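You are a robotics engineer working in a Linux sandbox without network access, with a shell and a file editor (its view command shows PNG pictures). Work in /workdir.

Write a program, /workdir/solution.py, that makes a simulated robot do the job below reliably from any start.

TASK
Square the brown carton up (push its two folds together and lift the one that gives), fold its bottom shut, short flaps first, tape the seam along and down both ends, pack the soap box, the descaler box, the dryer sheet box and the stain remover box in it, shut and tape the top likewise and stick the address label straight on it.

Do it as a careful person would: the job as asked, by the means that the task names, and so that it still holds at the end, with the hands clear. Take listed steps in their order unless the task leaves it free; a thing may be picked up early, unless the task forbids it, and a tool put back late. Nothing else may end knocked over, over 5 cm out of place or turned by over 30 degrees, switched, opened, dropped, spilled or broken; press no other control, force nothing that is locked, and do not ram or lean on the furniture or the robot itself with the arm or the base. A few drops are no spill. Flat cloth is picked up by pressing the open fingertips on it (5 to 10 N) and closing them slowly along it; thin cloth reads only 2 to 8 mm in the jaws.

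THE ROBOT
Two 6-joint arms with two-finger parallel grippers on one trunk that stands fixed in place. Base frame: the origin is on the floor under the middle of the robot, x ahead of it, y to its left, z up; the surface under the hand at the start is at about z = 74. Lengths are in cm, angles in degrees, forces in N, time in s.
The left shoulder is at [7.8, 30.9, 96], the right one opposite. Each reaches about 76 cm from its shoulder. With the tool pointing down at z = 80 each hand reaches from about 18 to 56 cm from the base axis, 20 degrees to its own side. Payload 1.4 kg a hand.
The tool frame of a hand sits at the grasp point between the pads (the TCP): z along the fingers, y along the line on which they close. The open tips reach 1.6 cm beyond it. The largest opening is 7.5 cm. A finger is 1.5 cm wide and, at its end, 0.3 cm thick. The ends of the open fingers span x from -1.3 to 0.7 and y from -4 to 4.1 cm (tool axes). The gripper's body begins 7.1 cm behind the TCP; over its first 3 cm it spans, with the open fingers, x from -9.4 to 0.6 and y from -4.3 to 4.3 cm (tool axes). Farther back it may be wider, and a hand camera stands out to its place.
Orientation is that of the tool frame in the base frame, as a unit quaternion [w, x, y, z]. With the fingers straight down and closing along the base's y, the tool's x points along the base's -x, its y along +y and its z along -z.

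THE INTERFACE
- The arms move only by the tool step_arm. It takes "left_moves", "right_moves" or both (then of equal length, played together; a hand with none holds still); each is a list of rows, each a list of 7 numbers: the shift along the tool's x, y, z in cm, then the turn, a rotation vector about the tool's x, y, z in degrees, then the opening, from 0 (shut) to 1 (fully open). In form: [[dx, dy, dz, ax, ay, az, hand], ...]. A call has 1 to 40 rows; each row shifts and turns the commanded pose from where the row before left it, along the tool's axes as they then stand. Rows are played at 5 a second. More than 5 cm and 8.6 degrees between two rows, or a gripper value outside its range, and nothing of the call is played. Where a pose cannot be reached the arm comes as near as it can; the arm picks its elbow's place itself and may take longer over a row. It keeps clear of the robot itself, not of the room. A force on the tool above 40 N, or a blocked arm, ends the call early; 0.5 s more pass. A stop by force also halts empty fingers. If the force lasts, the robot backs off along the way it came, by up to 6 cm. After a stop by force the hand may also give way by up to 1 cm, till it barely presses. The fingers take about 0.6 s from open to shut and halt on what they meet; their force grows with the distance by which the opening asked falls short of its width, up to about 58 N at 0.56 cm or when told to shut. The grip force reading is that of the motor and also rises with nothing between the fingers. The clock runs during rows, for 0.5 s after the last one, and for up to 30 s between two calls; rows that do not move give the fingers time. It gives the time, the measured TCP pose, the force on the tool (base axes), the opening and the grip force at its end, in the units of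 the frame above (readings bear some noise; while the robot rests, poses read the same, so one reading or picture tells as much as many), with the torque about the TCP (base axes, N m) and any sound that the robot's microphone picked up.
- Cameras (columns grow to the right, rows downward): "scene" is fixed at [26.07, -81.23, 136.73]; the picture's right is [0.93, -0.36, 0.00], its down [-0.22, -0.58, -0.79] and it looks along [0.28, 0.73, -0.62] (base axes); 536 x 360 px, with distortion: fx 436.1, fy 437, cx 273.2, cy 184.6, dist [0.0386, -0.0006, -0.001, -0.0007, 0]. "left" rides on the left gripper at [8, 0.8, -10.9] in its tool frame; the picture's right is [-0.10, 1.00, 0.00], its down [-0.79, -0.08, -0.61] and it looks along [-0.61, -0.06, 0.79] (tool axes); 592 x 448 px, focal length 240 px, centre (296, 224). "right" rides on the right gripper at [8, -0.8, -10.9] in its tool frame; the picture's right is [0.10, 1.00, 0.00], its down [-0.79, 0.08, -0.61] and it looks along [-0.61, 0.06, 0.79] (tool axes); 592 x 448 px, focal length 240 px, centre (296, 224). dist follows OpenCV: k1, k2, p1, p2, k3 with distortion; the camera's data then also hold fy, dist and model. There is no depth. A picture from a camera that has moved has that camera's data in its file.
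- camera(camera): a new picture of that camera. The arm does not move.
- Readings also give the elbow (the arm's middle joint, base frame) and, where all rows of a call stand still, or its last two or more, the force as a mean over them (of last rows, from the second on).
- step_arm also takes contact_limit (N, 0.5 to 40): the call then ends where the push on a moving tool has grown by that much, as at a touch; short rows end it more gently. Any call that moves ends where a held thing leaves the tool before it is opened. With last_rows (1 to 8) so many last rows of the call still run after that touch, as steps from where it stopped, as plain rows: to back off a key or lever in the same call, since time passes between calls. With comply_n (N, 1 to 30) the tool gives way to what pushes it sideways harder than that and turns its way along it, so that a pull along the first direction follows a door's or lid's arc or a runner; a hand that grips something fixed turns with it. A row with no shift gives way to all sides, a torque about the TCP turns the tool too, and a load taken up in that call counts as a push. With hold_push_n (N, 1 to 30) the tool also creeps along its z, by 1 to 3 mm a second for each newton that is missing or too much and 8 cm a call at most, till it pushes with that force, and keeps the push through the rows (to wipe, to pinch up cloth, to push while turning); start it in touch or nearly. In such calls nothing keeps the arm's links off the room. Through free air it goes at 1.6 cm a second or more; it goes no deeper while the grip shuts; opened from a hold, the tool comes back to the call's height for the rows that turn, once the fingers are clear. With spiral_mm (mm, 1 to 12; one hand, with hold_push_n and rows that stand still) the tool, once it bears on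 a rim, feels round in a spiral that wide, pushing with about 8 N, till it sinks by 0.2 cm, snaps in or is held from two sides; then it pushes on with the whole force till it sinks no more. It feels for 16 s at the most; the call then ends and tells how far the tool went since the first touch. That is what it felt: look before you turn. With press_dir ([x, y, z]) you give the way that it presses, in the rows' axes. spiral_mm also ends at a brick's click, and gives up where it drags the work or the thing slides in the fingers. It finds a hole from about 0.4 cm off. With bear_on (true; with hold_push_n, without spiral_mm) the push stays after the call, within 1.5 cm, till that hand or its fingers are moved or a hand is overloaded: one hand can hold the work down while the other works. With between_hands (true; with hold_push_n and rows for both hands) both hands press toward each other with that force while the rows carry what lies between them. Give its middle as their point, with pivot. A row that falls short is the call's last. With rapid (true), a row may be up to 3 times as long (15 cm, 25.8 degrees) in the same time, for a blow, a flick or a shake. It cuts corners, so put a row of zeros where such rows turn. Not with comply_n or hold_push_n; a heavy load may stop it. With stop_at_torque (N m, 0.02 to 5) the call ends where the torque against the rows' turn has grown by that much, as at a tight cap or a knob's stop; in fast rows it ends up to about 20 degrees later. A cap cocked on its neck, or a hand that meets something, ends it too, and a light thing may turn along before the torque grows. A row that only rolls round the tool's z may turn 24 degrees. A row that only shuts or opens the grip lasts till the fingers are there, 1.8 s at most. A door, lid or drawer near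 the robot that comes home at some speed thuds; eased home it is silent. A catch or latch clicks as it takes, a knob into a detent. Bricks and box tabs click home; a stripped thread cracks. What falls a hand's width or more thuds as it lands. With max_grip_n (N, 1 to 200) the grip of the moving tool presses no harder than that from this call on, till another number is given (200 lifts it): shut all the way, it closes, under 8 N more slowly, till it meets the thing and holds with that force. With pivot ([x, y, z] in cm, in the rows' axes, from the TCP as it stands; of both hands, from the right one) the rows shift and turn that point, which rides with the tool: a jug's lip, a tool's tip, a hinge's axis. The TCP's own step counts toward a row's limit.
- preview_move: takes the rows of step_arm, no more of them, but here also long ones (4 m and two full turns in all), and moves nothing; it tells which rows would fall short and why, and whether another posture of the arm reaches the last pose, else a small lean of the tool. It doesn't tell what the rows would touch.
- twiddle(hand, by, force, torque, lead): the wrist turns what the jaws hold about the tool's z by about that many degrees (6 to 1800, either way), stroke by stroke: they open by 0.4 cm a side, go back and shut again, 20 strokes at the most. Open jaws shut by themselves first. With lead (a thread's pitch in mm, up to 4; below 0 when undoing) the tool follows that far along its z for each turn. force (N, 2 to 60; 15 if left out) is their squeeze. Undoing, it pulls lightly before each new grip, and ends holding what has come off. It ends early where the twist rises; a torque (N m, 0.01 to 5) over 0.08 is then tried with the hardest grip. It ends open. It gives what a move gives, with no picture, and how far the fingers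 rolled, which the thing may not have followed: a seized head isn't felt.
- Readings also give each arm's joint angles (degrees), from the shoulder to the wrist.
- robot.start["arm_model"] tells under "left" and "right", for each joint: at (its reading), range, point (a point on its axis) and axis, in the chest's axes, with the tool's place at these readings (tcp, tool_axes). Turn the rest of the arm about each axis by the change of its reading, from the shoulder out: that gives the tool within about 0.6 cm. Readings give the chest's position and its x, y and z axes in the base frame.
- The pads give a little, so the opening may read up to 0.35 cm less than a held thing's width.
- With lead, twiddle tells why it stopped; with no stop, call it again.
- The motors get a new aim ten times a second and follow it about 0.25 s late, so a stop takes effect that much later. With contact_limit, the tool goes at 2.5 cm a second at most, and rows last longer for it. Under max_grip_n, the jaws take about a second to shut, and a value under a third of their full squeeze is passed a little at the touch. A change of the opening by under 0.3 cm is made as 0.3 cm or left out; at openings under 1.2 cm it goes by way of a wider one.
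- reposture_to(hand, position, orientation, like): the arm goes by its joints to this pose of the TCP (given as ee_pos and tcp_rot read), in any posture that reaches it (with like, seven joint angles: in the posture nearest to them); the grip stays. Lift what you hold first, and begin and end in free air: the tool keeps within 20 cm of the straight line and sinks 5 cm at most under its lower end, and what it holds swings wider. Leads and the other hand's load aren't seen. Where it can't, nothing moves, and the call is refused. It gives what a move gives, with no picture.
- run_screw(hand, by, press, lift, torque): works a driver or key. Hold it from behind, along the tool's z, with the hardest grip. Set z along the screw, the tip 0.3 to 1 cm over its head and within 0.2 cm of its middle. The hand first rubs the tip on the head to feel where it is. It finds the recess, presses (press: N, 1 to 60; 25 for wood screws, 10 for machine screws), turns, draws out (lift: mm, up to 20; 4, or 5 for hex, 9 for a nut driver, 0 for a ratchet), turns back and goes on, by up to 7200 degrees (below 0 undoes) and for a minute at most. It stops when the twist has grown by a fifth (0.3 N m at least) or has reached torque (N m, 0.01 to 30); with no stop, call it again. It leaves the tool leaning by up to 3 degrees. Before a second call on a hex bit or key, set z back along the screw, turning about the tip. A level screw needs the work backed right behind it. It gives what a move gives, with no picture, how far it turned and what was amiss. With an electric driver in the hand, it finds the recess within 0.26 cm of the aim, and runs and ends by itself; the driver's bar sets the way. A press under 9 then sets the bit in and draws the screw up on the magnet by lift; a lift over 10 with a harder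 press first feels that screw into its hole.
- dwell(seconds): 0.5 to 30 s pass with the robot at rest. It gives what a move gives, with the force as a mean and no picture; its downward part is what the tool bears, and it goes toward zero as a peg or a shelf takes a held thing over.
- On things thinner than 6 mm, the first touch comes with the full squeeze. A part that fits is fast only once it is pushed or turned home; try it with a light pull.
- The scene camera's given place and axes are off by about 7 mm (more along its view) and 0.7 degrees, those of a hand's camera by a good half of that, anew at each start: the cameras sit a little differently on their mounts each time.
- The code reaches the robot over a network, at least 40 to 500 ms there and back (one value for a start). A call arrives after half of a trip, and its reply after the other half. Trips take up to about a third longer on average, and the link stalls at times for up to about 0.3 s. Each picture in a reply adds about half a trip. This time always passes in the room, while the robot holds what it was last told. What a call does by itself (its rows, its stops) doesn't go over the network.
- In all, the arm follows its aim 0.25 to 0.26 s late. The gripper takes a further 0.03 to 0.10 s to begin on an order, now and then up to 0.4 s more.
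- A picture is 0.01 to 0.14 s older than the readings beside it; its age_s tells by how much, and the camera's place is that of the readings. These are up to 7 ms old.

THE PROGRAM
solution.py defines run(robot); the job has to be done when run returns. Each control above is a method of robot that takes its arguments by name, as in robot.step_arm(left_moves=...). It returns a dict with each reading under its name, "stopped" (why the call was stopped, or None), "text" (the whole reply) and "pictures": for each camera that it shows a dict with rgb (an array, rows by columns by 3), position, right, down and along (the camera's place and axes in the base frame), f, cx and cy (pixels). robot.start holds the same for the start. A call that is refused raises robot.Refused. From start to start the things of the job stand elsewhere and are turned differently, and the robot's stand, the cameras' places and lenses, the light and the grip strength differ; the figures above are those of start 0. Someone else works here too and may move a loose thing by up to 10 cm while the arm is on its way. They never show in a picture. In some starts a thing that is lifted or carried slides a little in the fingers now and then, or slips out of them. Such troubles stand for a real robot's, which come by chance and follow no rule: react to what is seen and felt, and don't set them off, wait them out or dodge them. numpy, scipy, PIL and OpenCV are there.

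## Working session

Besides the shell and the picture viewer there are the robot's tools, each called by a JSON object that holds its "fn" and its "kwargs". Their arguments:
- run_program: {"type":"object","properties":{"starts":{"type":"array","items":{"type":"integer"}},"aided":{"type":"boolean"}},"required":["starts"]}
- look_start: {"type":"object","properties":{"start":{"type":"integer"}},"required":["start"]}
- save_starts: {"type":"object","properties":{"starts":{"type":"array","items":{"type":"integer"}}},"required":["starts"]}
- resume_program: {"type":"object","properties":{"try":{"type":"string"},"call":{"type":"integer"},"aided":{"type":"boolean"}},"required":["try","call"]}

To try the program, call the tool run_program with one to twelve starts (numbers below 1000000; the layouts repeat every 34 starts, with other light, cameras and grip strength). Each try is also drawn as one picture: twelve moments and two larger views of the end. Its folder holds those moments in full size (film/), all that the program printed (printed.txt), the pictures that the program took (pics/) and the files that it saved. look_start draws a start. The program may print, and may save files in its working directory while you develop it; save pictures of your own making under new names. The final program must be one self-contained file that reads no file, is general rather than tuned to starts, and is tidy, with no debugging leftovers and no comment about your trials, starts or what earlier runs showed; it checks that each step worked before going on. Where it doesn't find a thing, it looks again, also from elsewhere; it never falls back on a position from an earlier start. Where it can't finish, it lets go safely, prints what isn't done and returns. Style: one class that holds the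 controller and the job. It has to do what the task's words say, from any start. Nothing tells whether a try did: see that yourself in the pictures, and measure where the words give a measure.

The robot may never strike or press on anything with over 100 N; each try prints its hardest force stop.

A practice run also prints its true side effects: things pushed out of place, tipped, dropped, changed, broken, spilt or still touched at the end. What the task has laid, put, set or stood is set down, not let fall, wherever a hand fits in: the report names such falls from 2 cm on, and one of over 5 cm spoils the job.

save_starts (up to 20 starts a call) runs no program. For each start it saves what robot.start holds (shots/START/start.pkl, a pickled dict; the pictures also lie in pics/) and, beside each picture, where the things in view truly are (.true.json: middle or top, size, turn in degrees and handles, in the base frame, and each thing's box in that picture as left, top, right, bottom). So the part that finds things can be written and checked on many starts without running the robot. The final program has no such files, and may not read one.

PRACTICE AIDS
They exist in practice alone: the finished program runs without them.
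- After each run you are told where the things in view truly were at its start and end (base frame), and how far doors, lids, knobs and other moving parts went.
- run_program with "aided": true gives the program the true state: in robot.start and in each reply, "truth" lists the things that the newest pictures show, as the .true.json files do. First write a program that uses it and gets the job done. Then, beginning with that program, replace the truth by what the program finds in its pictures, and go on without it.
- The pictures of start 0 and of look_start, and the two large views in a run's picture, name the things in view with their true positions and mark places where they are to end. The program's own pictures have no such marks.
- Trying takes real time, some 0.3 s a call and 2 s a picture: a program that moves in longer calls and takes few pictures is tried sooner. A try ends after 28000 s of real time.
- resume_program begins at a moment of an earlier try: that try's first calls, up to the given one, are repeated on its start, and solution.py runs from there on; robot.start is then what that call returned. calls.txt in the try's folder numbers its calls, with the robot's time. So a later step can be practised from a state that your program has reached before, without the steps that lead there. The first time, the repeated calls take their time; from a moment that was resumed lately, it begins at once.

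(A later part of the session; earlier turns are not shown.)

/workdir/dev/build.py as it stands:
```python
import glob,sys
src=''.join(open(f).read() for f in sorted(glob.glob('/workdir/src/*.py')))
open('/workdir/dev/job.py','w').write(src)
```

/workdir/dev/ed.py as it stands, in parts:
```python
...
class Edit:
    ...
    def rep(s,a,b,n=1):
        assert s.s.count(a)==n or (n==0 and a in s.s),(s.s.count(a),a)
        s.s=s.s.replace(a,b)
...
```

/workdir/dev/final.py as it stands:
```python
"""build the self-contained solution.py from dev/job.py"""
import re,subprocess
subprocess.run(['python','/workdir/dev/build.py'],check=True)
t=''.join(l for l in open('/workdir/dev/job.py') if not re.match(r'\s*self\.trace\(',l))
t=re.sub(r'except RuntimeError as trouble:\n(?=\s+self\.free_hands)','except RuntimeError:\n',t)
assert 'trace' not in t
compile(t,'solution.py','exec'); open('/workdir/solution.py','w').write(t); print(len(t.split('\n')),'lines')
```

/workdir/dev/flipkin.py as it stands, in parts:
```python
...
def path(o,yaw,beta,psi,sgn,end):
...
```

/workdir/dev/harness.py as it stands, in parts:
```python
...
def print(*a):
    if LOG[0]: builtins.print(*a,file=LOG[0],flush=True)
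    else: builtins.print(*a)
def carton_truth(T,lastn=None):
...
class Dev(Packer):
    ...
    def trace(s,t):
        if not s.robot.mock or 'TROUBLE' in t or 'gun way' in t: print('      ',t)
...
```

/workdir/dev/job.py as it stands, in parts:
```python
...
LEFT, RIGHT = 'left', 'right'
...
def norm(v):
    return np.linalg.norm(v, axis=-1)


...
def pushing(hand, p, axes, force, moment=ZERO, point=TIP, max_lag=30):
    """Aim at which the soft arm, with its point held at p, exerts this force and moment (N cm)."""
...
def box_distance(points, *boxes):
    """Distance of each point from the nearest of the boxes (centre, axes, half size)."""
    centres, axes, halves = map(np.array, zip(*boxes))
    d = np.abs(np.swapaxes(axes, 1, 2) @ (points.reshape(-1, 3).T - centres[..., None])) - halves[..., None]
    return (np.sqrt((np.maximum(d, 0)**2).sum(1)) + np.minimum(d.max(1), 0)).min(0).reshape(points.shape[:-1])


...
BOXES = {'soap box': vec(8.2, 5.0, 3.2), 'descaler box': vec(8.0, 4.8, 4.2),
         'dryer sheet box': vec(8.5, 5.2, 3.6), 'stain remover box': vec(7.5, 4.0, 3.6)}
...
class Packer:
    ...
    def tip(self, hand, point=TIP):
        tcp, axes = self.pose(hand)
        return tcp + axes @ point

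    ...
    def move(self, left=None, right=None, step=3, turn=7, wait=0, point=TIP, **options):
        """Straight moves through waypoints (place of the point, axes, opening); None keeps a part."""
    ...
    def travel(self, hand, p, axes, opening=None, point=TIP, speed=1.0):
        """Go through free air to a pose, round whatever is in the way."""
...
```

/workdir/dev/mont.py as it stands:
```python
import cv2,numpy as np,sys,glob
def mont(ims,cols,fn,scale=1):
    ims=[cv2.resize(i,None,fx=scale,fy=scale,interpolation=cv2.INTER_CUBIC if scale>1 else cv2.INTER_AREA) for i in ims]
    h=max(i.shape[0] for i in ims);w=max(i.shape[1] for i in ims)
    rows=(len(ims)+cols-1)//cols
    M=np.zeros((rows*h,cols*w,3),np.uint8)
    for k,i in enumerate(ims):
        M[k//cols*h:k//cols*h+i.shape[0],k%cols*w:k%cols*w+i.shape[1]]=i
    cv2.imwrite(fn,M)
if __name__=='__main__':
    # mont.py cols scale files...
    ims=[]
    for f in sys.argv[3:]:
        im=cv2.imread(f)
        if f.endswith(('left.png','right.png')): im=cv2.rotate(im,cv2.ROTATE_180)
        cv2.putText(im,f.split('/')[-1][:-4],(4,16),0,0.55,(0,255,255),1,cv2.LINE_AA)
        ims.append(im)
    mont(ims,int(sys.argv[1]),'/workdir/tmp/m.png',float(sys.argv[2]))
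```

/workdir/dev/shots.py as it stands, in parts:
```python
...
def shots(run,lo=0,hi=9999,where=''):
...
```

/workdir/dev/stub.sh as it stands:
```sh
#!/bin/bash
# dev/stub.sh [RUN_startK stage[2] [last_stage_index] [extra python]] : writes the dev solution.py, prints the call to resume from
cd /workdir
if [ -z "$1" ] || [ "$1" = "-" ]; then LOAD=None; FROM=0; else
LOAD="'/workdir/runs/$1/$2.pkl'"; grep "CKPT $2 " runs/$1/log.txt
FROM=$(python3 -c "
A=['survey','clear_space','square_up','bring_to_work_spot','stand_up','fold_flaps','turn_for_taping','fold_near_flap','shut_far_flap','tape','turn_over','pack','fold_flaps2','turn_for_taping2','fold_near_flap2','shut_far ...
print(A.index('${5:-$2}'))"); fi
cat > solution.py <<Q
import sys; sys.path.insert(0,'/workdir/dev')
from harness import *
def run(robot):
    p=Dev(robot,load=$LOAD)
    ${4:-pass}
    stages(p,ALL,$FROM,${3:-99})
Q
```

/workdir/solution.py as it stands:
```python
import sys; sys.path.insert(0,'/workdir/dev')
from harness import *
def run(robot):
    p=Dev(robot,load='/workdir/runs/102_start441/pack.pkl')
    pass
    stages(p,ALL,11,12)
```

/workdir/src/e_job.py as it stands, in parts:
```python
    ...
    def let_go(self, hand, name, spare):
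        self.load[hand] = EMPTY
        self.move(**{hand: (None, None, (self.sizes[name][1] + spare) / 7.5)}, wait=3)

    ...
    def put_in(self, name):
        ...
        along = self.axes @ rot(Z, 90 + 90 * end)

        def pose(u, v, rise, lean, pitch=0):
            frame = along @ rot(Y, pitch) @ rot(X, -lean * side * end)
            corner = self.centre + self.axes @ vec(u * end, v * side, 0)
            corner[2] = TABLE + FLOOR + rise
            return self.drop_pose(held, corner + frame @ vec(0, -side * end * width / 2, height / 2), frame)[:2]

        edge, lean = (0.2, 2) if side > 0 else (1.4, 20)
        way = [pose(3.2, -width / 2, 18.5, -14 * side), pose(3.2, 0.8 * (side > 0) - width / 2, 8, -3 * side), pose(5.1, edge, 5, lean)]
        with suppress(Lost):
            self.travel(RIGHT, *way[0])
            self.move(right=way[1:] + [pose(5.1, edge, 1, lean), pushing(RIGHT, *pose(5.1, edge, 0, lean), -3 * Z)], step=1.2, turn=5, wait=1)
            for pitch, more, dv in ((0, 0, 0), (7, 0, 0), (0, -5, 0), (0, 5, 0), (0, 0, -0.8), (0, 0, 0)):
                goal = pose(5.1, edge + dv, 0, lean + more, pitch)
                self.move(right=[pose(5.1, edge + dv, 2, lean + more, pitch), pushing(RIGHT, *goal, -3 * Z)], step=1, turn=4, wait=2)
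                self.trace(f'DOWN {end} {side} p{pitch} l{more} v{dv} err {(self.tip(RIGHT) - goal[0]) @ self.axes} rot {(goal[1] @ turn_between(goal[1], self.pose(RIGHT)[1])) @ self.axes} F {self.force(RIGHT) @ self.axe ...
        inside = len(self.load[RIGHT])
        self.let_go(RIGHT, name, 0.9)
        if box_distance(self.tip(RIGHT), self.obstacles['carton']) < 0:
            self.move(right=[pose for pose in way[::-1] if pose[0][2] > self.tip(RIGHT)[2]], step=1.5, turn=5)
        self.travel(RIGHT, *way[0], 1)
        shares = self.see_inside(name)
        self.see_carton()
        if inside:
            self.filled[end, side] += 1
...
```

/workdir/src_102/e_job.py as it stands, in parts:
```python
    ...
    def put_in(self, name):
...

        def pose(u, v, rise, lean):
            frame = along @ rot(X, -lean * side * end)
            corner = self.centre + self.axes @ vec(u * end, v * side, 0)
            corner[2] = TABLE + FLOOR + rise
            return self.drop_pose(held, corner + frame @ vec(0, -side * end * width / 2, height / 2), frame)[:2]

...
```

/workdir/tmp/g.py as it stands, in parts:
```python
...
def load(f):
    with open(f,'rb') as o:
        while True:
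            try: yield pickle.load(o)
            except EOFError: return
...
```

{"fn": "resume_program", "kwargs": {"try": "102_start441", "call": 257, "aided": true}}

```text
start 441: the program ran to its end; ended at 866 s after 158 calls; force stops 0; side effects: none; picture: runs/103_start441/film.png
truly, at the start (base frame, cm): brown carton middle [38.1, -14.6, 74.2], turned -102.0 degrees; soap box middle [42.1, 15.2, 75.6], turned 97.0 degrees; brown carton inside top [33.8, -13.7, 81.8], turned -102.0 degrees; descaler box middle [32.3, 5.1, 76.1], turned -165.0 degrees; dryer sheet box middle [29.9, 23.3, 75.8], turned 62.0 degrees; stain remover box middle [45.6, 2.4, 75.8], turned -145.0 degrees; address label middle [55.0, 18.1, 81.5], turned -87.0 degrees; brown carton left bottom flap middle [30.5, -9.9, 74.8], turned to 0.0 degrees (shut 90.0, open 0.0); brown carton front bottom flap middle [29.5, -12.8, 74.2], turned to 0.0 degrees (shut 90.0, open 0.0); brown carton left wall middle [38.8, -11.6, 74.8], turned to 2.0 degrees (shut 90.0, open 0.0); pump housing middle [32.5, 46.0, 77.2], turned -90.0 degrees; brown carton back bottom flap middle [26.4, -27.4, 75.1], turned to 0.0 degrees (shut 90.0, open 0.0); brown carton back wall middle [35.1, -29.3, 75.1], turned to 178.0 degrees (shut 90.0, open 0.0); brown carton left top flap middle [47.1, -13.4, 74.8], turned to 0.0 degrees (shut 90.0, open 0.0); brown carton front top flap middle [46.8, -16.4, 74.2], turned to 0.0 degrees (shut 90.0, open 0.0); brown carton back top flap middle [43.8, -31.1, 75.1], turned to 0.0 degrees (shut 90.0, open 0.0)
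truly, at the end (base frame, cm): brown carton middle [44.0, -22.2, 79.2], turned -94.0 degrees; soap box middle [34.2, -27.2, 76.3], turned -91.0 degrees; dryer sheet box middle [32.8, -15.1, 76.5], turned -101.0 degrees; stain remover box middle [40.4, -26.4, 76.5], turned -91.0 degrees; address label middle [55.0, 18.1, 81.5], turned -87.0 degrees; brown carton back top flap middle [28.6, -20.7, 88.1], turned to -1.3 degrees (shut 90.0, open 0.0); brown carton left top flap middle [37.2, -10.7, 87.7], turned to -1.4 degrees (shut 90.0, open 0.0); brown carton right top flap middle [35.6, -32.2, 87.7], turned to -1.4 degrees (shut 90.0, open 0.0); brown carton back wall middle [28.7, -20.7, 79.2], turned to 88.8 degrees (shut 90.0, open 0.0); brown carton right wall middle [35.5, -32.1, 79.2], turned to 91.2 degrees (shut 90.0, open 0.0); brown carton left wall middle [37.2, -10.8, 79.2], turned to 91.2 degrees (shut 90.0, open 0.0); brown carton front top flap middle [44.1, -22.2, 88.1], turned to -1.4 degrees (shut 90.0, open 0.0); brown carton right bottom flap middle [35.9, -28.3, 74.5], turned to 89.7 degrees (shut 90.0, open 0.0); red tape gun middle [42.9, -48.8, 76.9], turned -139.0 degrees; label feeder middle [57.6, 18.3, 77.7], turned -87.0 degrees
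truly, parts that move: brown carton left bottom flap turns from 90 (shut) to 0 (open) degrees: 0 at the start, -0.1 to 125.9 on the way, 89.8 at the end; brown carton front bottom flap turns from 90 (shut) to 0 (open) degrees: 0 at the start, -0.9 to 90.3 on the way, 90 at the end; brown carton left wall turns from 90 (shut) to 0 (open) degrees: 2 at the start, 2 to 135 on the way, 91.2 at the end; brown carton back bottom flap turns from 90 (shut) to 0 (open) degrees: 0 at the start, -4.9 to 90.3 on the way, 90 at the end; brown carton back wall turns from 90 (shut) to 0 (open) degrees: 178 at the start, 45 to 178 on the way, 88.8 at the end; brown carton left top flap turns from 90 (shut) to 0 (open) degrees: 0 at the start, -5 to 13.4 on the way, -1.4 at the end; brown carton front top flap turns from 90 (shut) to 0 (open) degrees: 0 at the start, -6 to 4.1 on the way, -1.4 at the end; brown carton back top flap turns from 90 (shut) to 0 (open) degrees: 0 at the start, -2.9 to 3.6 on the way, -1.3 at the end
```

```bash
cd /workdir; grep "DOWN\|saw carton" runs/103_start441/log.txt | sed 's/  */ /g' | cut -c1-170
```

```text
 DOWN 1 -1 p0 l0 v0 err [-0.5 1. -0.7] rot [ 2. 1.2 -0. ] F [-0.7 -0.3 1. ] M [12. -1.5 0. ] cam [10.3 2.9 7.8]
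 DOWN 1 -1 p7 l0 v0 err [-0.4 1.1 -0.8] rot [2.4 1.5 0.1] F [0.7 1.1 3.7] M [11.4 10.6 -4. ] cam [8.2 2.9 8.3]
 DOWN 1 -1 p0 l-5 v0 err [-0.5 0.5 -0.6] rot [0.9 1.8 0.1] F [-0.5 0.1 0.8] M [-0.2 -5. 4. ] cam [10.4 1.2 8. ]
 DOWN 1 -1 p0 l5 v0 err [-0.5 0.8 -0.7] rot [ 1.7 1.4 -0.2] F [0.2 1.1 3.5] M [ 2.8 -5.1 4. ] cam [10.3 4.3 7.4]
 DOWN 1 -1 p0 l0 v-0.8 err [-0.4 1.1 -0.7] rot [ 2.3 1.4 -0. ] F [-0.1 0.9 4.5] M [ 5.8 -4.2 3. ] cam [10.3 3.8 7.8]
 DOWN 1 -1 p0 l0 v0 err [-0.4 1.2 -0.7] rot [2.7 1.5 0.1] F [-0. -0.1 2.9] M [12. -1.5 2. ] cam [10.3 3. 7.8]
 saw carton: moved [0. 0.5 0. ] err [-0.1 0.3 0.2] yaw 0.2 skew -0.3 flaps [-0. 0.8] q0.85
 DOWN 1 1 p0 l0 v0 err [ 1.4 -0.7 2.8] rot [-2.2 -5.4 1. ] F [-1.8 3.2 14.5] M [-14.4 18.5 -2. ] cam [10.3 2.1 11.1]
 DOWN 1 1 p7 l0 v0 err [ 1. -0.6 2.6] rot [-2.1 -4.3 0.8] F [-2.3 1.1 13.5] M [-15.8 6.5 -3. ] cam [ 8. 2.2 11.3]
 DOWN 1 1 p0 l-5 v0 err [ 1.4 -0.8 2.8] rot [-2.2 -5.7 1.1] F [-4.6 4.5 17.5] M [-4.9 4.2 -5. ] cam [10.2 3.5 10.9]
 DOWN 1 1 p0 l5 v0 err [ 0.8 -0.6 2.6] rot [-2.4 -3.5 0.6] F [-3. 3.8 16. ] M [-36.8 7.3 -10. ] cam [10.3 0.7 11. ]
 DOWN 1 1 p0 l0 v-0.8 err [ 0.9 -0. 2.6] rot [-0.4 -4.6 0.9] F [-3.6 3.4 16.6] M [-23.8 5.8 -12. ] cam [10.1 1.5 10.9]
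 DOWN 1 1 p0 l0 v0 err [ 1. -0.8 2.6] rot [-2.1 -4.3 0.7] F [-3.4 1.6 16.4] M [-15. 1.5 -7. ] cam [10.2 2. 10.9]
 saw carton: moved [-1.1 -1.3 0. ] err [0. 0.3 0.2] yaw 0.4 skew -0.3 flaps [-1.1 1.2] q0.81
 DOWN -1 -1 p0 l0 v0 err [ 0.1 -1.9 1.4] rot [-4.7 -1.3 -0.7] F [-2.2 -0. 8.4] M [ 27.6 -86.8 -4. ] cam [-10.5 2. 8.5]
 DOWN -1 -1 p7 l0 v0 err [ 0.4 -1.6 1.4] rot [-4. -1.9 -0.2] F [-2.6 1.2 11.5] M [ 41.5 -127.2 14. ] cam [-8.4 2.1 9.1]
 DOWN -1 -1 p0 l-5 v0 err [0.2 0.2 0.2] rot [-0. -0.3 0.4] F [0.1 0.6 3. ] M [ 7.3 10.8 -5. ] cam [-10.4 1.3 8.1]
 DOWN -1 -1 p0 l5 v0 err [-0.3 0.2 0.6] rot [0.6 1.6 0.8] F [0.1 1.5 8.7] M [ 39.2 -31.1 0. ] cam [-10.4 4.2 8. ]
 DOWN -1 -1 p0 l0 v-0.8 err [-0.2 0.4 0.2] rot [1. 1.3 0.7] F [-0.2 0.4 4.4] M [16.4 12.6 -3. ] cam [-10.4 3.6 8. ]
 DOWN -1 -1 p0 l0 v0 err [-0.3 0.5 0.2] rot [0.9 1.4 0.7] F [0.2 0.7 5.1] M [29.2 8.2 0. ] cam [-10.4 2.9 8. ]
 saw carton: moved [-0.7 -0.5 0. ] err [-0. 0.4 0.2] yaw 0.3 skew -0.2 flaps [-0.8 0.8] q0.82
 DOWN -1 1 p0 l0 v0 err [ 0. -0.1 0. ] rot [-0.2 0. 0.4] F [0.3 1. 3.9] M [-10.7 15.5 -2. ] cam [-10.4 2. 8.1]
 DOWN -1 1 p7 l0 v0 err [ 0.3 -0.1 0.3] rot [-0.5 -2. -0.3] F [-0.4 -0. 6.1] M [-25.2 -82.3 10. ] cam [-8.5 2.1 8.8]
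 DOWN -1 1 p0 l-5 v0 err [ 0.1 -0.1 0.1] rot [-0.3 0. 0.6] F [-0.1 0.2 2.9] M [ 6.3 16.3 -3. ] cam [-10.3 3.6 7.9]
 DOWN -1 1 p0 l5 v0 err [ 0.2 -0. -0. ] rot [-0.4 -0.4 0.1] F [-0.1 1.4 3. ] M [-20.6 13.1 1. ] cam [-10.3 0.7 8.2]
 DOWN -1 1 p0 l0 v-0.8 err [ 0.3 0.1 -0. ] rot [ 0. -1.1 0.2] F [0.4 0.9 2.3] M [-6.8 17.7 2. ] cam [-10.4 1.4 8. ]
 DOWN -1 1 p0 l0 v0 err [ 0.2 -0.2 -0.1] rot [-0.7 -0.6 0.5] F [ 0.6 -1.4 2.8] M [ 1.6 8.1 -1. ] cam [-10.4 2. 7.9]
 saw carton: moved [-0.6 1. 0. ] err [-0. 0.3 0.2] yaw 0.6 skew -0.5 flaps [-0.7 0.9] q0.84
```

```bash
cd /workdir; export OMP_NUM_THREADS=1 OPENBLAS_NUM_THREADS=1; python - <<'E'
import sys; sys.path.insert(0,'/workdir/dev')
from ed import Edit
with Edit('e_job') as e:
    e.rep("""        def pose(u, v, rise, lean, pitch=0):
            frame = along @ rot(Y, pitch) @ rot(X, -lean * side * end)
""","""        def pose(u, v, rise, lean):
            frame = along @ rot(X, -lean * side * end)
""")
    t=open('/workdir/src/e_job.py').read()
    a=t.index("            self.move(right=way[1:] + [pose(5.1, edge, 1, lean)"); b=t.index("        inside = len(self.load[RIGHT])")
    e.rep(t[a:b],"""            self.move(right=way[1:], step=1.2, turn=5)
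            for attempt in range(3):
                p, axes = pose(5.1, edge + aside, 0, lean)
                self.move(right=[(p + 3.5 * Z, axes), (p + Z, None), pushing(RIGHT, p, axes, -3 * Z)], step=1.2, turn=5, wait=1)
                error = (p - self.tip(RIGHT)) @ self.axes
                self.trace(f'down {end} {side} aside {aside:.1f} error {error}')
                if error[2] > -1.2:
                    break
                aside = np.clip(aside + 0.6 + 0.7 * side * error[1], -1, 2)  # a finger may have come down on the next box
""")
    e.rep("edge, lean = (0.2, 2) if side > 0 else (1.4, 20)\n","edge, lean, aside = (0.2, 2, 0) if side > 0 else (1.4, 20, 0)\n")
E
grep -n "def put_in" -A42 src/e_job.py | sed -n 14,36p; dev/stub.sh 102_start441 pack 12;  grep "CKPT pack " runs/102_start4{39,17,15}/log.txt
```

```text
1059-            return self.drop_pose(held, corner + frame @ vec(0, -side * end * width / 2, height / 2), frame)[:2]
1060-
1061-        edge, lean, aside = (0.2, 2, 0) if side > 0 else (1.4, 20, 0)
1062-        way = [pose(3.2, -width / 2, 18.5, -14 * side), pose(3.2, 0.8 * (side > 0) - width / 2, 8, -3 * side), pose(5.1, edge, 5, lean)]
1063-        with suppress(Lost):
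1064-            self.travel(RIGHT, *way[0])
1065-            self.move(right=way[1:], step=1.2, turn=5)
1066-            for attempt in range(3):
1067-                p, axes = pose(5.1, edge + aside, 0, lean)
1068-                self.move(right=[(p + 3.5 * Z, axes), (p + Z, None), pushing(RIGHT, p, axes, -3 * Z)], step=1.2, turn=5, wait=1)
1069-                error = (p - self.tip(RIGHT)) @ self.axes
1070-                self.trace(f'down {end} {side} aside {aside:.1f} error {error}')
1071-                if error[2] > -1.2:
1072-                    break
1073-                aside = np.clip(aside + 0.6 + 0.7 * side * error[1], -1, 2)  # a finger may have come down on the next box
1074-        inside = len(self.load[RIGHT])
1075-        self.let_go(RIGHT, name, 0.9)
1076-        if box_distance(self.tip(RIGHT), self.obstacles['carton']) < 0:
1077-            self.move(right=[pose for pose in way[::-1] if pose[0][2] > self.tip(RIGHT)[2]], step=1.5, turn=5)
1078-        self.travel(RIGHT, *way[0], 1)
1079-        shares = self.see_inside(name)
1080-        self.see_carton()
1081-        if inside:
CKPT pack call 257
runs/102_start439/log.txt:CKPT pack call 272
runs/102_start417/log.txt:CKPT pack call 283
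runs/102_start415/log.txt:CKPT pack call 294
```

{"fn": "resume_program", "kwargs": {"try": "102_start441", "call": 257, "aided": true}}

```text
start 441: the program ran to its end; ended at 814 s after 142 calls; force stops 0; side effects: stain remover box was let fall 2 cm into its place; picture: runs/104_start441/film.png
truly, at the start (base frame, cm): brown carton middle [38.1, -14.6, 74.2], turned -102.0 degrees; soap box middle [42.1, 15.2, 75.6], turned 97.0 degrees; brown carton inside top [33.8, -13.7, 81.8], turned -102.0 degrees; descaler box middle [32.3, 5.1, 76.1], turned -165.0 degrees; dryer sheet box middle [29.9, 23.3, 75.8], turned 62.0 degrees; stain remover box middle [45.6, 2.4, 75.8], turned -145.0 degrees; address label middle [55.0, 18.1, 81.5], turned -87.0 degrees; brown carton left bottom flap middle [30.5, -9.9, 74.8], turned to 0.0 degrees (shut 90.0, open 0.0); brown carton front bottom flap middle [29.5, -12.8, 74.2], turned to 0.0 degrees (shut 90.0, open 0.0); brown carton left wall middle [38.8, -11.6, 74.8], turned to 2.0 degrees (shut 90.0, open 0.0); pump housing middle [32.5, 46.0, 77.2], turned -90.0 degrees; brown carton back bottom flap middle [26.4, -27.4, 75.1], turned to 0.0 degrees (shut 90.0, open 0.0); brown carton back wall middle [35.1, -29.3, 75.1], turned to 178.0 degrees (shut 90.0, open 0.0); brown carton left top flap middle [47.1, -13.4, 74.8], turned to 0.0 degrees (shut 90.0, open 0.0); brown carton front top flap middle [46.8, -16.4, 74.2], turned to 0.0 degrees (shut 90.0, open 0.0); brown carton back top flap middle [43.8, -31.1, 75.1], turned to 0.0 degrees (shut 90.0, open 0.0)
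truly, at the end (base frame, cm): brown carton middle [43.9, -20.7, 79.2], turned -87.0 degrees; soap box middle [34.3, -25.5, 76.3], turned -87.0 degrees; stain remover box middle [41.5, -25.6, 76.5], turned -87.0 degrees; address label middle [55.0, 18.1, 81.5], turned -87.0 degrees; brown carton back top flap middle [28.4, -21.1, 88.1], turned to -1.4 degrees (shut 90.0, open 0.0); brown carton left top flap middle [35.7, -10.2, 87.7], turned to 0.6 degrees (shut 90.0, open 0.0); brown carton right top flap middle [36.7, -31.4, 87.7], turned to 1.4 degrees (shut 90.0, open 0.0); brown carton back wall middle [28.5, -21.1, 79.2], turned to 88.8 degrees (shut 90.0, open 0.0); brown carton right wall middle [36.7, -31.5, 79.2], turned to 91.2 degrees (shut 90.0, open 0.0); brown carton left wall middle [35.7, -10.2, 79.2], turned to 91.2 degrees (shut 90.0, open 0.0); brown carton front top flap middle [44.0, -20.7, 88.1], turned to -1.4 degrees (shut 90.0, open 0.0); brown carton right bottom flap middle [36.6, -27.7, 74.5], turned to 89.7 degrees (shut 90.0, open 0.0); brown carton back bottom flap middle [32.3, -20.9, 74.2], turned to 90.0 degrees (shut 90.0, open 0.0); red tape gun middle [42.9, -48.8, 76.9], turned -139.0 degrees; label feeder middle [57.6, 18.3, 77.7], turned -87.0 degrees
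truly, parts that move: brown carton left bottom flap turns from 90 (shut) to 0 (open) degrees: 0 at the start, 0 to 89.9 on the way, 89.8 at the end; brown carton front bottom flap turns from 90 (shut) to 0 (open) degrees: 0 at the start, 0 to 90.2 on the way, 90 at the end; brown carton left wall turns from 90 (shut) to 0 (open) degrees: 2 at the start, 2 to 91.2 on the way, 91.2 at the end; brown carton back bottom flap turns from 90 (shut) to 0 (open) degrees: 0 at the start, 0 to 90.2 on the way, 90 at the end; brown carton back wall turns from 90 (shut) to 0 (open) degrees: 178 at the start, 88.8 to 178 on the way, 88.8 at the end; brown carton left top flap turns from 90 (shut) to 0 (open) degrees: 0 at the start, 0 to 1.4 on the way, 0.6 at the end; brown carton front top flap turns from 90 (shut) to 0 (open) degrees: 0 at the start, -1.5 to 0.8 on the way, -1.4 at the end; brown carton back top flap turns from 90 (shut) to 0 (open) degrees: 0 at the start, -1.5 to 0 on the way, -1.4 at the end
```

```bash
cd /workdir; grep "  down \|saw carton" runs/104_start441/log.txt | sed 's/  */ /g' | cut -c1-170; grep "put_in" runs/104_start441/log.txt | grep -v "travel\|take_box" | sed 's/  */ /g' | cut -c1-140 | sed -n 9,18p
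```

```text
 down 1 -1 aside 0.0 error [-0.3 -0.4 -0.1]
 saw carton: moved [-0.1 0.1 0. ] err [-0.1 0.2 0.2] yaw 0.3 skew -0.5 flaps [0.7 1.3] q0.86
 down 1 1 aside 0.0 error [-0.7 0.7 -3.1]
 down 1 1 aside 1.1 error [-0.9 0.8 -3. ]
 down 1 1 aside 2.0 error [-0.9 1. -3. ]
 saw carton: moved [-1.9 0. 0. ] err [-0.1 0.2 0.2] yaw -0.7 skew -1.0 flaps [-1.1 0.7] q0.85
 down -1 -1 aside 0.0 error [-0.7 1.8 -1.5]
 down -1 -1 aside -0.6 error [-0.1 0.1 -1.3]
 down -1 -1 aside -0.1 error [-0.6 1.8 -1.5]
 saw carton: moved [0.2 0.2 0. ] err [-0. 0.3 0.2] yaw 0.1 skew -0.5 flaps [-1.1 0.3] q0.87
 down -1 1 aside 0.0 error [-0.5 0.1 -0.3]
 saw carton: moved [-0.7 -0. 0. ] err [-0. 0.3 0.2] yaw -0.6 skew -0.9 flaps [-0.5 1. ] q0.84
#319 let_go:1962/put_in:2088/fetch:2039/pack:2112 R[ 34.8 -12.7 78.8] e3.5 F16 g6.08 C[ 36.7 -20.7 79.2] y92 uz-0 w90 sk-1 
#320 put_in:2090/fetch:2039/pack:2112 R[ 38. -15.3 94. ] e0.3 F1 g6.11 C[ 36.8 -20.9 79.2] y93 uz-0 w90 sk-1 
#352 put_in:2078/fetch:2039/pack:2112 R[ 39.6 -27.9 81.5] e0.5 F1 g3.87 C[ 36.8 -20.9 79.2] y93 uz-0 w90 sk-1 
#353 put_in:2081/fetch:2039/pack:2112 R[ 41.5 -27.3 78.5] e3.2 F10 g3.87 C[ 36.8 -20.9 79.2] y93 uz-0 w90 sk-1 
#354 put_in:2081/fetch:2039/pack:2112 R[ 39.2 -27.9 78.3] e2.3 F20 g3.87 C[ 36.8 -20.9 79.2] y93 uz-0 w90 sk-1 
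#355 put_in:2081/fetch:2039/pack:2112 R[ 41.4 -27.4 78.5] e3.2 F10 g3.87 C[ 36.8 -20.9 79.2] y93 uz-0 w90 sk-1 
#356 let_go:1962/put_in:2088/fetch:2039/pack:2112 R[ 41.6 -27.3 78.7] e3.5 F15 g4.76 C[ 36.9 -20.9 79.2] y93 uz-0 w90 sk-1 
#357 put_in:2090/fetch:2039/pack:2112 R[ 36.3 -26.3 94.9] e0.4 F2 g4.86 C[ 36.9 -20.9 79.2] y93 uz-0 w90 sk-1 
#389 put_in:2078/fetch:2039/pack:2112 R[ 34.8 -27.7 81.4] e0.4 F2 g4.99 C[ 36.9 -20.9 79.2] y93 uz-0 w90 sk-1 
#390 put_in:2081/fetch:2039/pack:2112 R[ 34.7 -27.6 76.8] e1.0 F5 g4.99 C[ 36.7 -20.9 79.2] y92 uz-0 w90 sk-1 
```

```bash
cd /workdir; export OMP_NUM_THREADS=1 OPENBLAS_NUM_THREADS=1; python - <<'E'
import pickle,sys,numpy as np,cv2
sys.path.insert(0,'dev')
from harness import carton_truth,BOXES
from mont import mont
np.set_printoptions(precision=1,suppress=True)
ims=[]
for run in ('104_start441','102_start439','102_start417','102_start415','102_start408'):
  f=open(f'runs/{run}/shots.pkl','rb')
  while True:
    try: s=pickle.load(f)
    except EOFError: break
    if 'see_inside' in s['where']:
        c,R,*_=carton_truth(s['T'])
        print(run,s['n'],' '.join(f"{n[:4]}{((np.array(t['centre'])-c)@R)[:2]}y{(t['yaw']-np.degrees(np.arctan2(R[1,0],R[0,0]))+90)%180-90:.0f}" for n,t in s['T'].items() if n in BOXES and t['n']==s['n'] and np.linalg.norm(np.array(t['centre'])-c)<12))
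        if run[:3]=='104': ims.append(cv2.rotate(s['pic']['rgb'][...,::-1].copy(),cv2.ROTATE_180))
mont(ims,2,'/workdir/tmp/m.png',0.8)
E
```

```text
104_start441 286 desc[ 5.1 -2.4]y4
104_start441 322 desc[ 5.5 -2.9]y3 drye[4.7 3.6]y6
104_start441 359 desc[ 5.6 -2.8]y3 drye[4.7 3.9]y7 stai[-5. -5.]y0
104_start441 394 soap[-4.5  2.1]y0 desc[ 5.6 -3. ]y3 drye[4.7 3.9]y7 stai[-5.  -5.1]y0
102_start439 288 drye[ 5.1 -3.2]y-0
102_start439 342 soap[4.  2.3]y2 drye[ 5.2 -4.2]y1
102_start439 375 soap[4.  2.3]y1 desc[-5.3 -2. ]y-3 drye[ 5.2 -4.3]y0
102_start439 409 soap[4.  2.2]y1 desc[-5.4 -2. ]y-2 drye[ 5.2 -4.2]y0 stai[-5.1  3. ]y9
102_start417 313 soap[ 3.7 -3.3]y3
102_start417 347 soap[ 3.8 -3.4]y2 desc[4.1 4.2]y-2
102_start417 383 soap[ 3.9 -3.3]y2 desc[4.4 5.4]y-1 drye[-4.6 -3.8]y1
102_start417 417 soap[ 3.9 -3.3]y2 desc[4.4 5.5]y-1 drye[-4.7 -4.1]y0 stai[-5.2  2.2]y-3
102_start415 323 soap[ 5.1 -2.6]y-0
102_start415 357 soap[ 5.2 -3.7]y-1 desc[4.4 2.2]y0
102_start415 390 soap[ 5.2 -3.7]y-1 desc[4.4 2.1]y0 drye[-5.1 -3. ]y1
102_start415 423 soap[ 5.2 -3.6]y-1 desc[4.4 2.3]y0 drye[-5.3 -3.6]y-1 stai[-5.   2.5]y0
102_start408 299 soap[ 4.2 -2.2]y5
102_start408 333 soap[ 4.5 -2.7]y5 desc[5.4 5.2]y-0
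102_start408 368 soap[ 4.4 -2.7]y5 desc[5.4 5.3]y-1 drye[-5.4 -3.3]y-3
102_start408 402 soap[ 4.4 -2.7]y5 desc[5.3 5.3]y-1 drye[-5.4 -3.3]y-1 stai[-4.6  2.5]y-1
```

View /workdir/tmp/m.png

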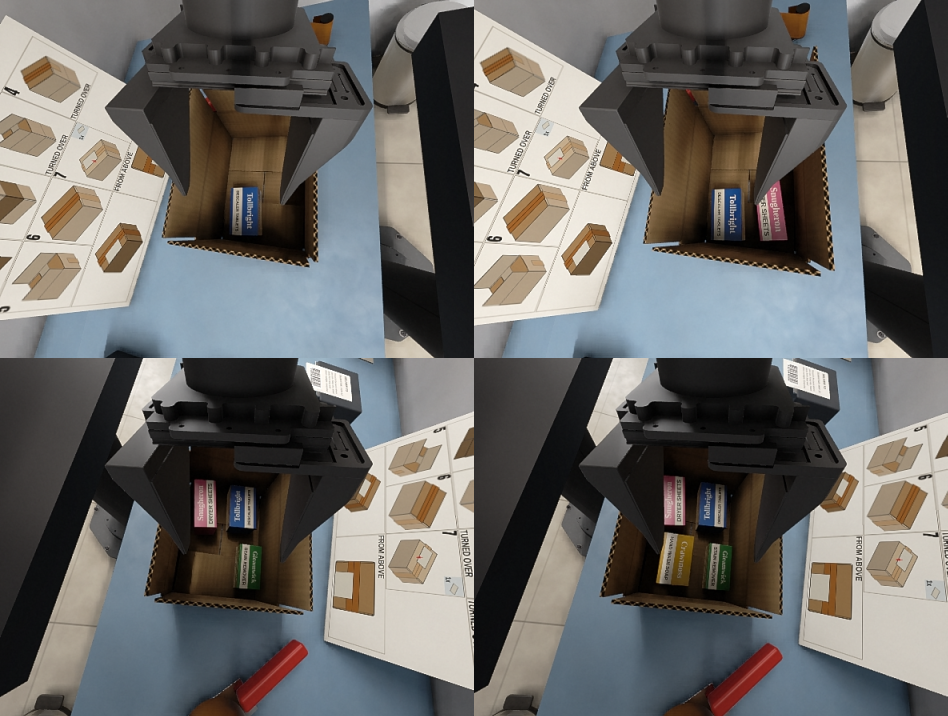

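```bash
cd /workdir; export OMP_NUM_THREADS=1 OPENBLAS_NUM_THREADS=1; python - <<'E'
import sys; sys.path.insert(0,'/workdir/dev')
from ed import Edit
with Edit('e_job') as e:
    t=open('/workdir/src/e_job.py').read()
    a=t.index("            for attempt in range(3):\n                p, axes = pose(5.1"); b=t.index("        self.travel(RIGHT, *way[0], 1)")
    e.rep(t[a:b],"""            for leaning in (lean, lean - 5, lean + 3):  # the wrist may come down on a flap
                p, axes = pose(5.1, edge, 0, leaning)
                self.move(right=[(p + 3.5 * Z, axes), (p + Z, None), pushing(RIGHT, p, axes, -3 * Z)], step=1.2, turn=5, wait=1)
                self.trace(f'down {end} {side} lean {leaning} error {(p - self.tip(RIGHT)) @ self.axes}')
                if self.tip(RIGHT)[2] < p[2] + 1.1:
                    break
        inside = len(self.load[RIGHT])
        self.let_go(RIGHT, name, 0.9)
        if inside and side < 0:  # push it towards its wall, to leave room for a finger beside it
            self.move(right=[pose(5.1, edge + 1.5, rise, leaning) for rise in (0.3, 4)], step=0.8)
        if box_distance(self.tip(RIGHT), self.obstacles['carton']) < 0:
            self.move(right=[pose for pose in way[::-1] if pose[0][2] > self.tip(RIGHT)[2]], step=1.5, turn=5)
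""")
    e.rep("edge, lean, aside = (0.2, 2, 0) if side > 0 else (1.4, 20, 0)\n","edge, lean = (0.2, 2) if side > 0 else (4 - width / 2, 20)\n")
E
cat > tmp/ins.py <<'E'
import pickle,sys,re,numpy as np
sys.path.insert(0,'/workdir/dev')
from harness import carton_truth,BOXES
np.set_printoptions(precision=1,suppress=True)
for run in sys.argv[1:]:
  print(run,' | '.join(re.sub(' +',' ',l.strip()[5:]).replace('error ','').replace('lean ','l') for l in open(f'/workdir/runs/{run}/log.txt') if l.strip().startswith('down ')))
  f=open(f'/workdir/runs/{run}/shots.pkl','rb'); out=[]
  while True:
    try: s=pickle.load(f)
    except EOFError: break
    if 'see_inside' in s['where']:
        c,R,*_=carton_truth(s['T'])
        out.append(' '.join(f"{n[:2]}{((np.array(t['centre'])-c)@R)[1]:.1f}" for n,t in s['T'].items() if n in BOXES and t['n']==s['n'] and np.linalg.norm(np.array(t['centre'])-c)<12))
  print('   ',' | '.join(out))
E
dev/stub.sh 102_start441 pack 12
```

```text
CKPT pack call 257
```

{"fn": "resume_program", "kwargs": {"try": "102_start441", "call": 257, "aided": true}}

```text
start 441: the program ran to its end; ended at 807 s after 139 calls; force stops 0; side effects: none; picture: runs/105_start441/film.png
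truly, at the start (base frame, cm): brown carton middle [38.1, -14.6, 74.2], turned -102.0 degrees; soap box middle [42.1, 15.2, 75.6], turned 97.0 degrees; brown carton inside top [33.8, -13.7, 81.8], turned -102.0 degrees; descaler box middle [32.3, 5.1, 76.1], turned -165.0 degrees; dryer sheet box middle [29.9, 23.3, 75.8], turned 62.0 degrees; stain remover box middle [45.6, 2.4, 75.8], turned -145.0 degrees; address label middle [55.0, 18.1, 81.5], turned -87.0 degrees; brown carton left bottom flap middle [30.5, -9.9, 74.8], turned to 0.0 degrees (shut 90.0, open 0.0); brown carton front bottom flap middle [29.5, -12.8, 74.2], turned to 0.0 degrees (shut 90.0, open 0.0); brown carton left wall middle [38.8, -11.6, 74.8], turned to 2.0 degrees (shut 90.0, open 0.0); pump housing middle [32.5, 46.0, 77.2], turned -90.0 degrees; brown carton back bottom flap middle [26.4, -27.4, 75.1], turned to 0.0 degrees (shut 90.0, open 0.0); brown carton back wall middle [35.1, -29.3, 75.1], turned to 178.0 degrees (shut 90.0, open 0.0); brown carton left top flap middle [47.1, -13.4, 74.8], turned to 0.0 degrees (shut 90.0, open 0.0); brown carton front top flap middle [46.8, -16.4, 74.2], turned to 0.0 degrees (shut 90.0, open 0.0); brown carton back top flap middle [43.8, -31.1, 75.1], turned to 0.0 degrees (shut 90.0, open 0.0)
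truly, at the end (base frame, cm): brown carton middle [45.1, -21.0, 79.2], turned -89.0 degrees; soap box middle [35.3, -25.6, 76.3], turned -88.0 degrees; stain remover box middle [41.8, -26.3, 76.5], turned -87.0 degrees; address label middle [55.0, 18.1, 81.5], turned -87.0 degrees; brown carton back top flap middle [29.6, -21.0, 88.1], turned to -1.3 degrees (shut 90.0, open 0.0); brown carton right top flap middle [37.6, -31.7, 87.7], turned to -0.1 degrees (shut 90.0, open 0.0); brown carton left top flap middle [37.2, -10.4, 87.7], turned to 1.5 degrees (shut 90.0, open 0.0); brown carton back wall middle [29.7, -21.0, 79.2], turned to 88.8 degrees (shut 90.0, open 0.0); brown carton right wall middle [37.6, -31.7, 79.2], turned to 91.2 degrees (shut 90.0, open 0.0); brown carton left wall middle [37.2, -10.3, 79.2], turned to 91.2 degrees (shut 90.0, open 0.0); brown carton front top flap middle [45.2, -21.0, 88.1], turned to -1.4 degrees (shut 90.0, open 0.0); brown carton right bottom flap middle [37.6, -27.9, 74.5], turned to 89.8 degrees (shut 90.0, open 0.0); red tape gun middle [42.9, -48.8, 76.9], turned -139.0 degrees; label feeder middle [57.6, 18.3, 77.7], turned -87.0 degrees
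truly, parts that move: brown carton left bottom flap turns from 90 (shut) to 0 (open) degrees: 0 at the start, 0 to 89.9 on the way, 89.9 at the end; brown carton front bottom flap turns from 90 (shut) to 0 (open) degrees: 0 at the start, 0 to 90.2 on the way, 90.1 at the end; brown carton left wall turns from 90 (shut) to 0 (open) degrees: 2 at the start, 2 to 91.2 on the way, 91.2 at the end; brown carton back bottom flap turns from 90 (shut) to 0 (open) degrees: 0 at the start, 0 to 90.2 on the way, 90.1 at the end; brown carton back wall turns from 90 (shut) to 0 (open) degrees: 178 at the start, 88.8 to 178 on the way, 88.8 at the end; brown carton left top flap turns from 90 (shut) to 0 (open) degrees: 0 at the start, -1.6 to 1.8 on the way, 1.5 at the end; brown carton front top flap turns from 90 (shut) to 0 (open) degrees: 0 at the start, -2.9 to 0.8 on the way, -1.4 at the end; brown carton back top flap turns from 90 (shut) to 0 (open) degrees: 0 at the start, -1.3 to 0 on the way, -1.3 at the end
```

```bash
cd /workdir; export OMP_NUM_THREADS=1 OPENBLAS_NUM_THREADS=1; python tmp/ins.py 105_start441; dev/stub.sh 102_start439 pack 12
```

```text
105_start441 1 -1 l20 [ 0.3 -0.8 0.8] | 1 1 l2 [ 0.2 0.1 -1. ] | -1 -1 l20 [ 0.2 -0.4 -0.2] | -1 1 l2 [-0.1 0.1 0.1]
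    de-3.1 | de-4.7 dr2.3 | de-4.8 dr2.4 st-3.6 | so2.2 de-4.9 dr2.3 st-4.3
CKPT pack call 272
```

```bash
cd /workdir; export OMP_NUM_THREADS=1 OPENBLAS_NUM_THREADS=1; cp -r src src_106; python dev/final.py; cp solution.py tmp/sol_106.py; grep -n "trace\|truth\|pickle\|open(" solution.py; python - <<'E'
import ast,sys
t=open('/workdir/solution.py').read()
tree=ast.parse(t)
# unused locals / names check
import builtins
names={n.id for n in ast.walk(tree) if isinstance(n,ast.Name) and isinstance(n.ctx,ast.Load)}|{n.attr for n in ast.walk(tree) if isinstance(n,ast.Attribute)}
for n in ast.walk(tree):
    if isinstance(n,ast.FunctionDef) and n.name not in names: print('unused def',n.name)
for n in tree.body:
    if isinstance(n,ast.Assign):
        for m in ast.walk(n):
            if isinstance(m,ast.Name) and isinstance(m.ctx,ast.Store) and m.id not in names: print('unused const',m.id)
    if isinstance(n,(ast.Import,ast.ImportFrom)):
        for a in n.names:
            if (a.asname or a.name) not in names: print('unused import',a.name)
for f in ast.walk(tree):
    if isinstance(f,ast.FunctionDef):
        ld={n.id for n in ast.walk(f) if isinstance(n,ast.Name) and isinstance(n.ctx,ast.Load)}
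        st={n.id for n in ast.walk(f) if isinstance(n,ast.Name) and isinstance(n.ctx,ast.Store)}|{a.arg for a in f.args.args}
        u=st-ld-{'_','attempt','self','look'}
        if u: print(f.name,'unused',u)
E
```

```text
2232 lines
unused def run
unused def __init__
search unused {'score'}
pack unused {'cost'}
arrival unused {'grip'}
```

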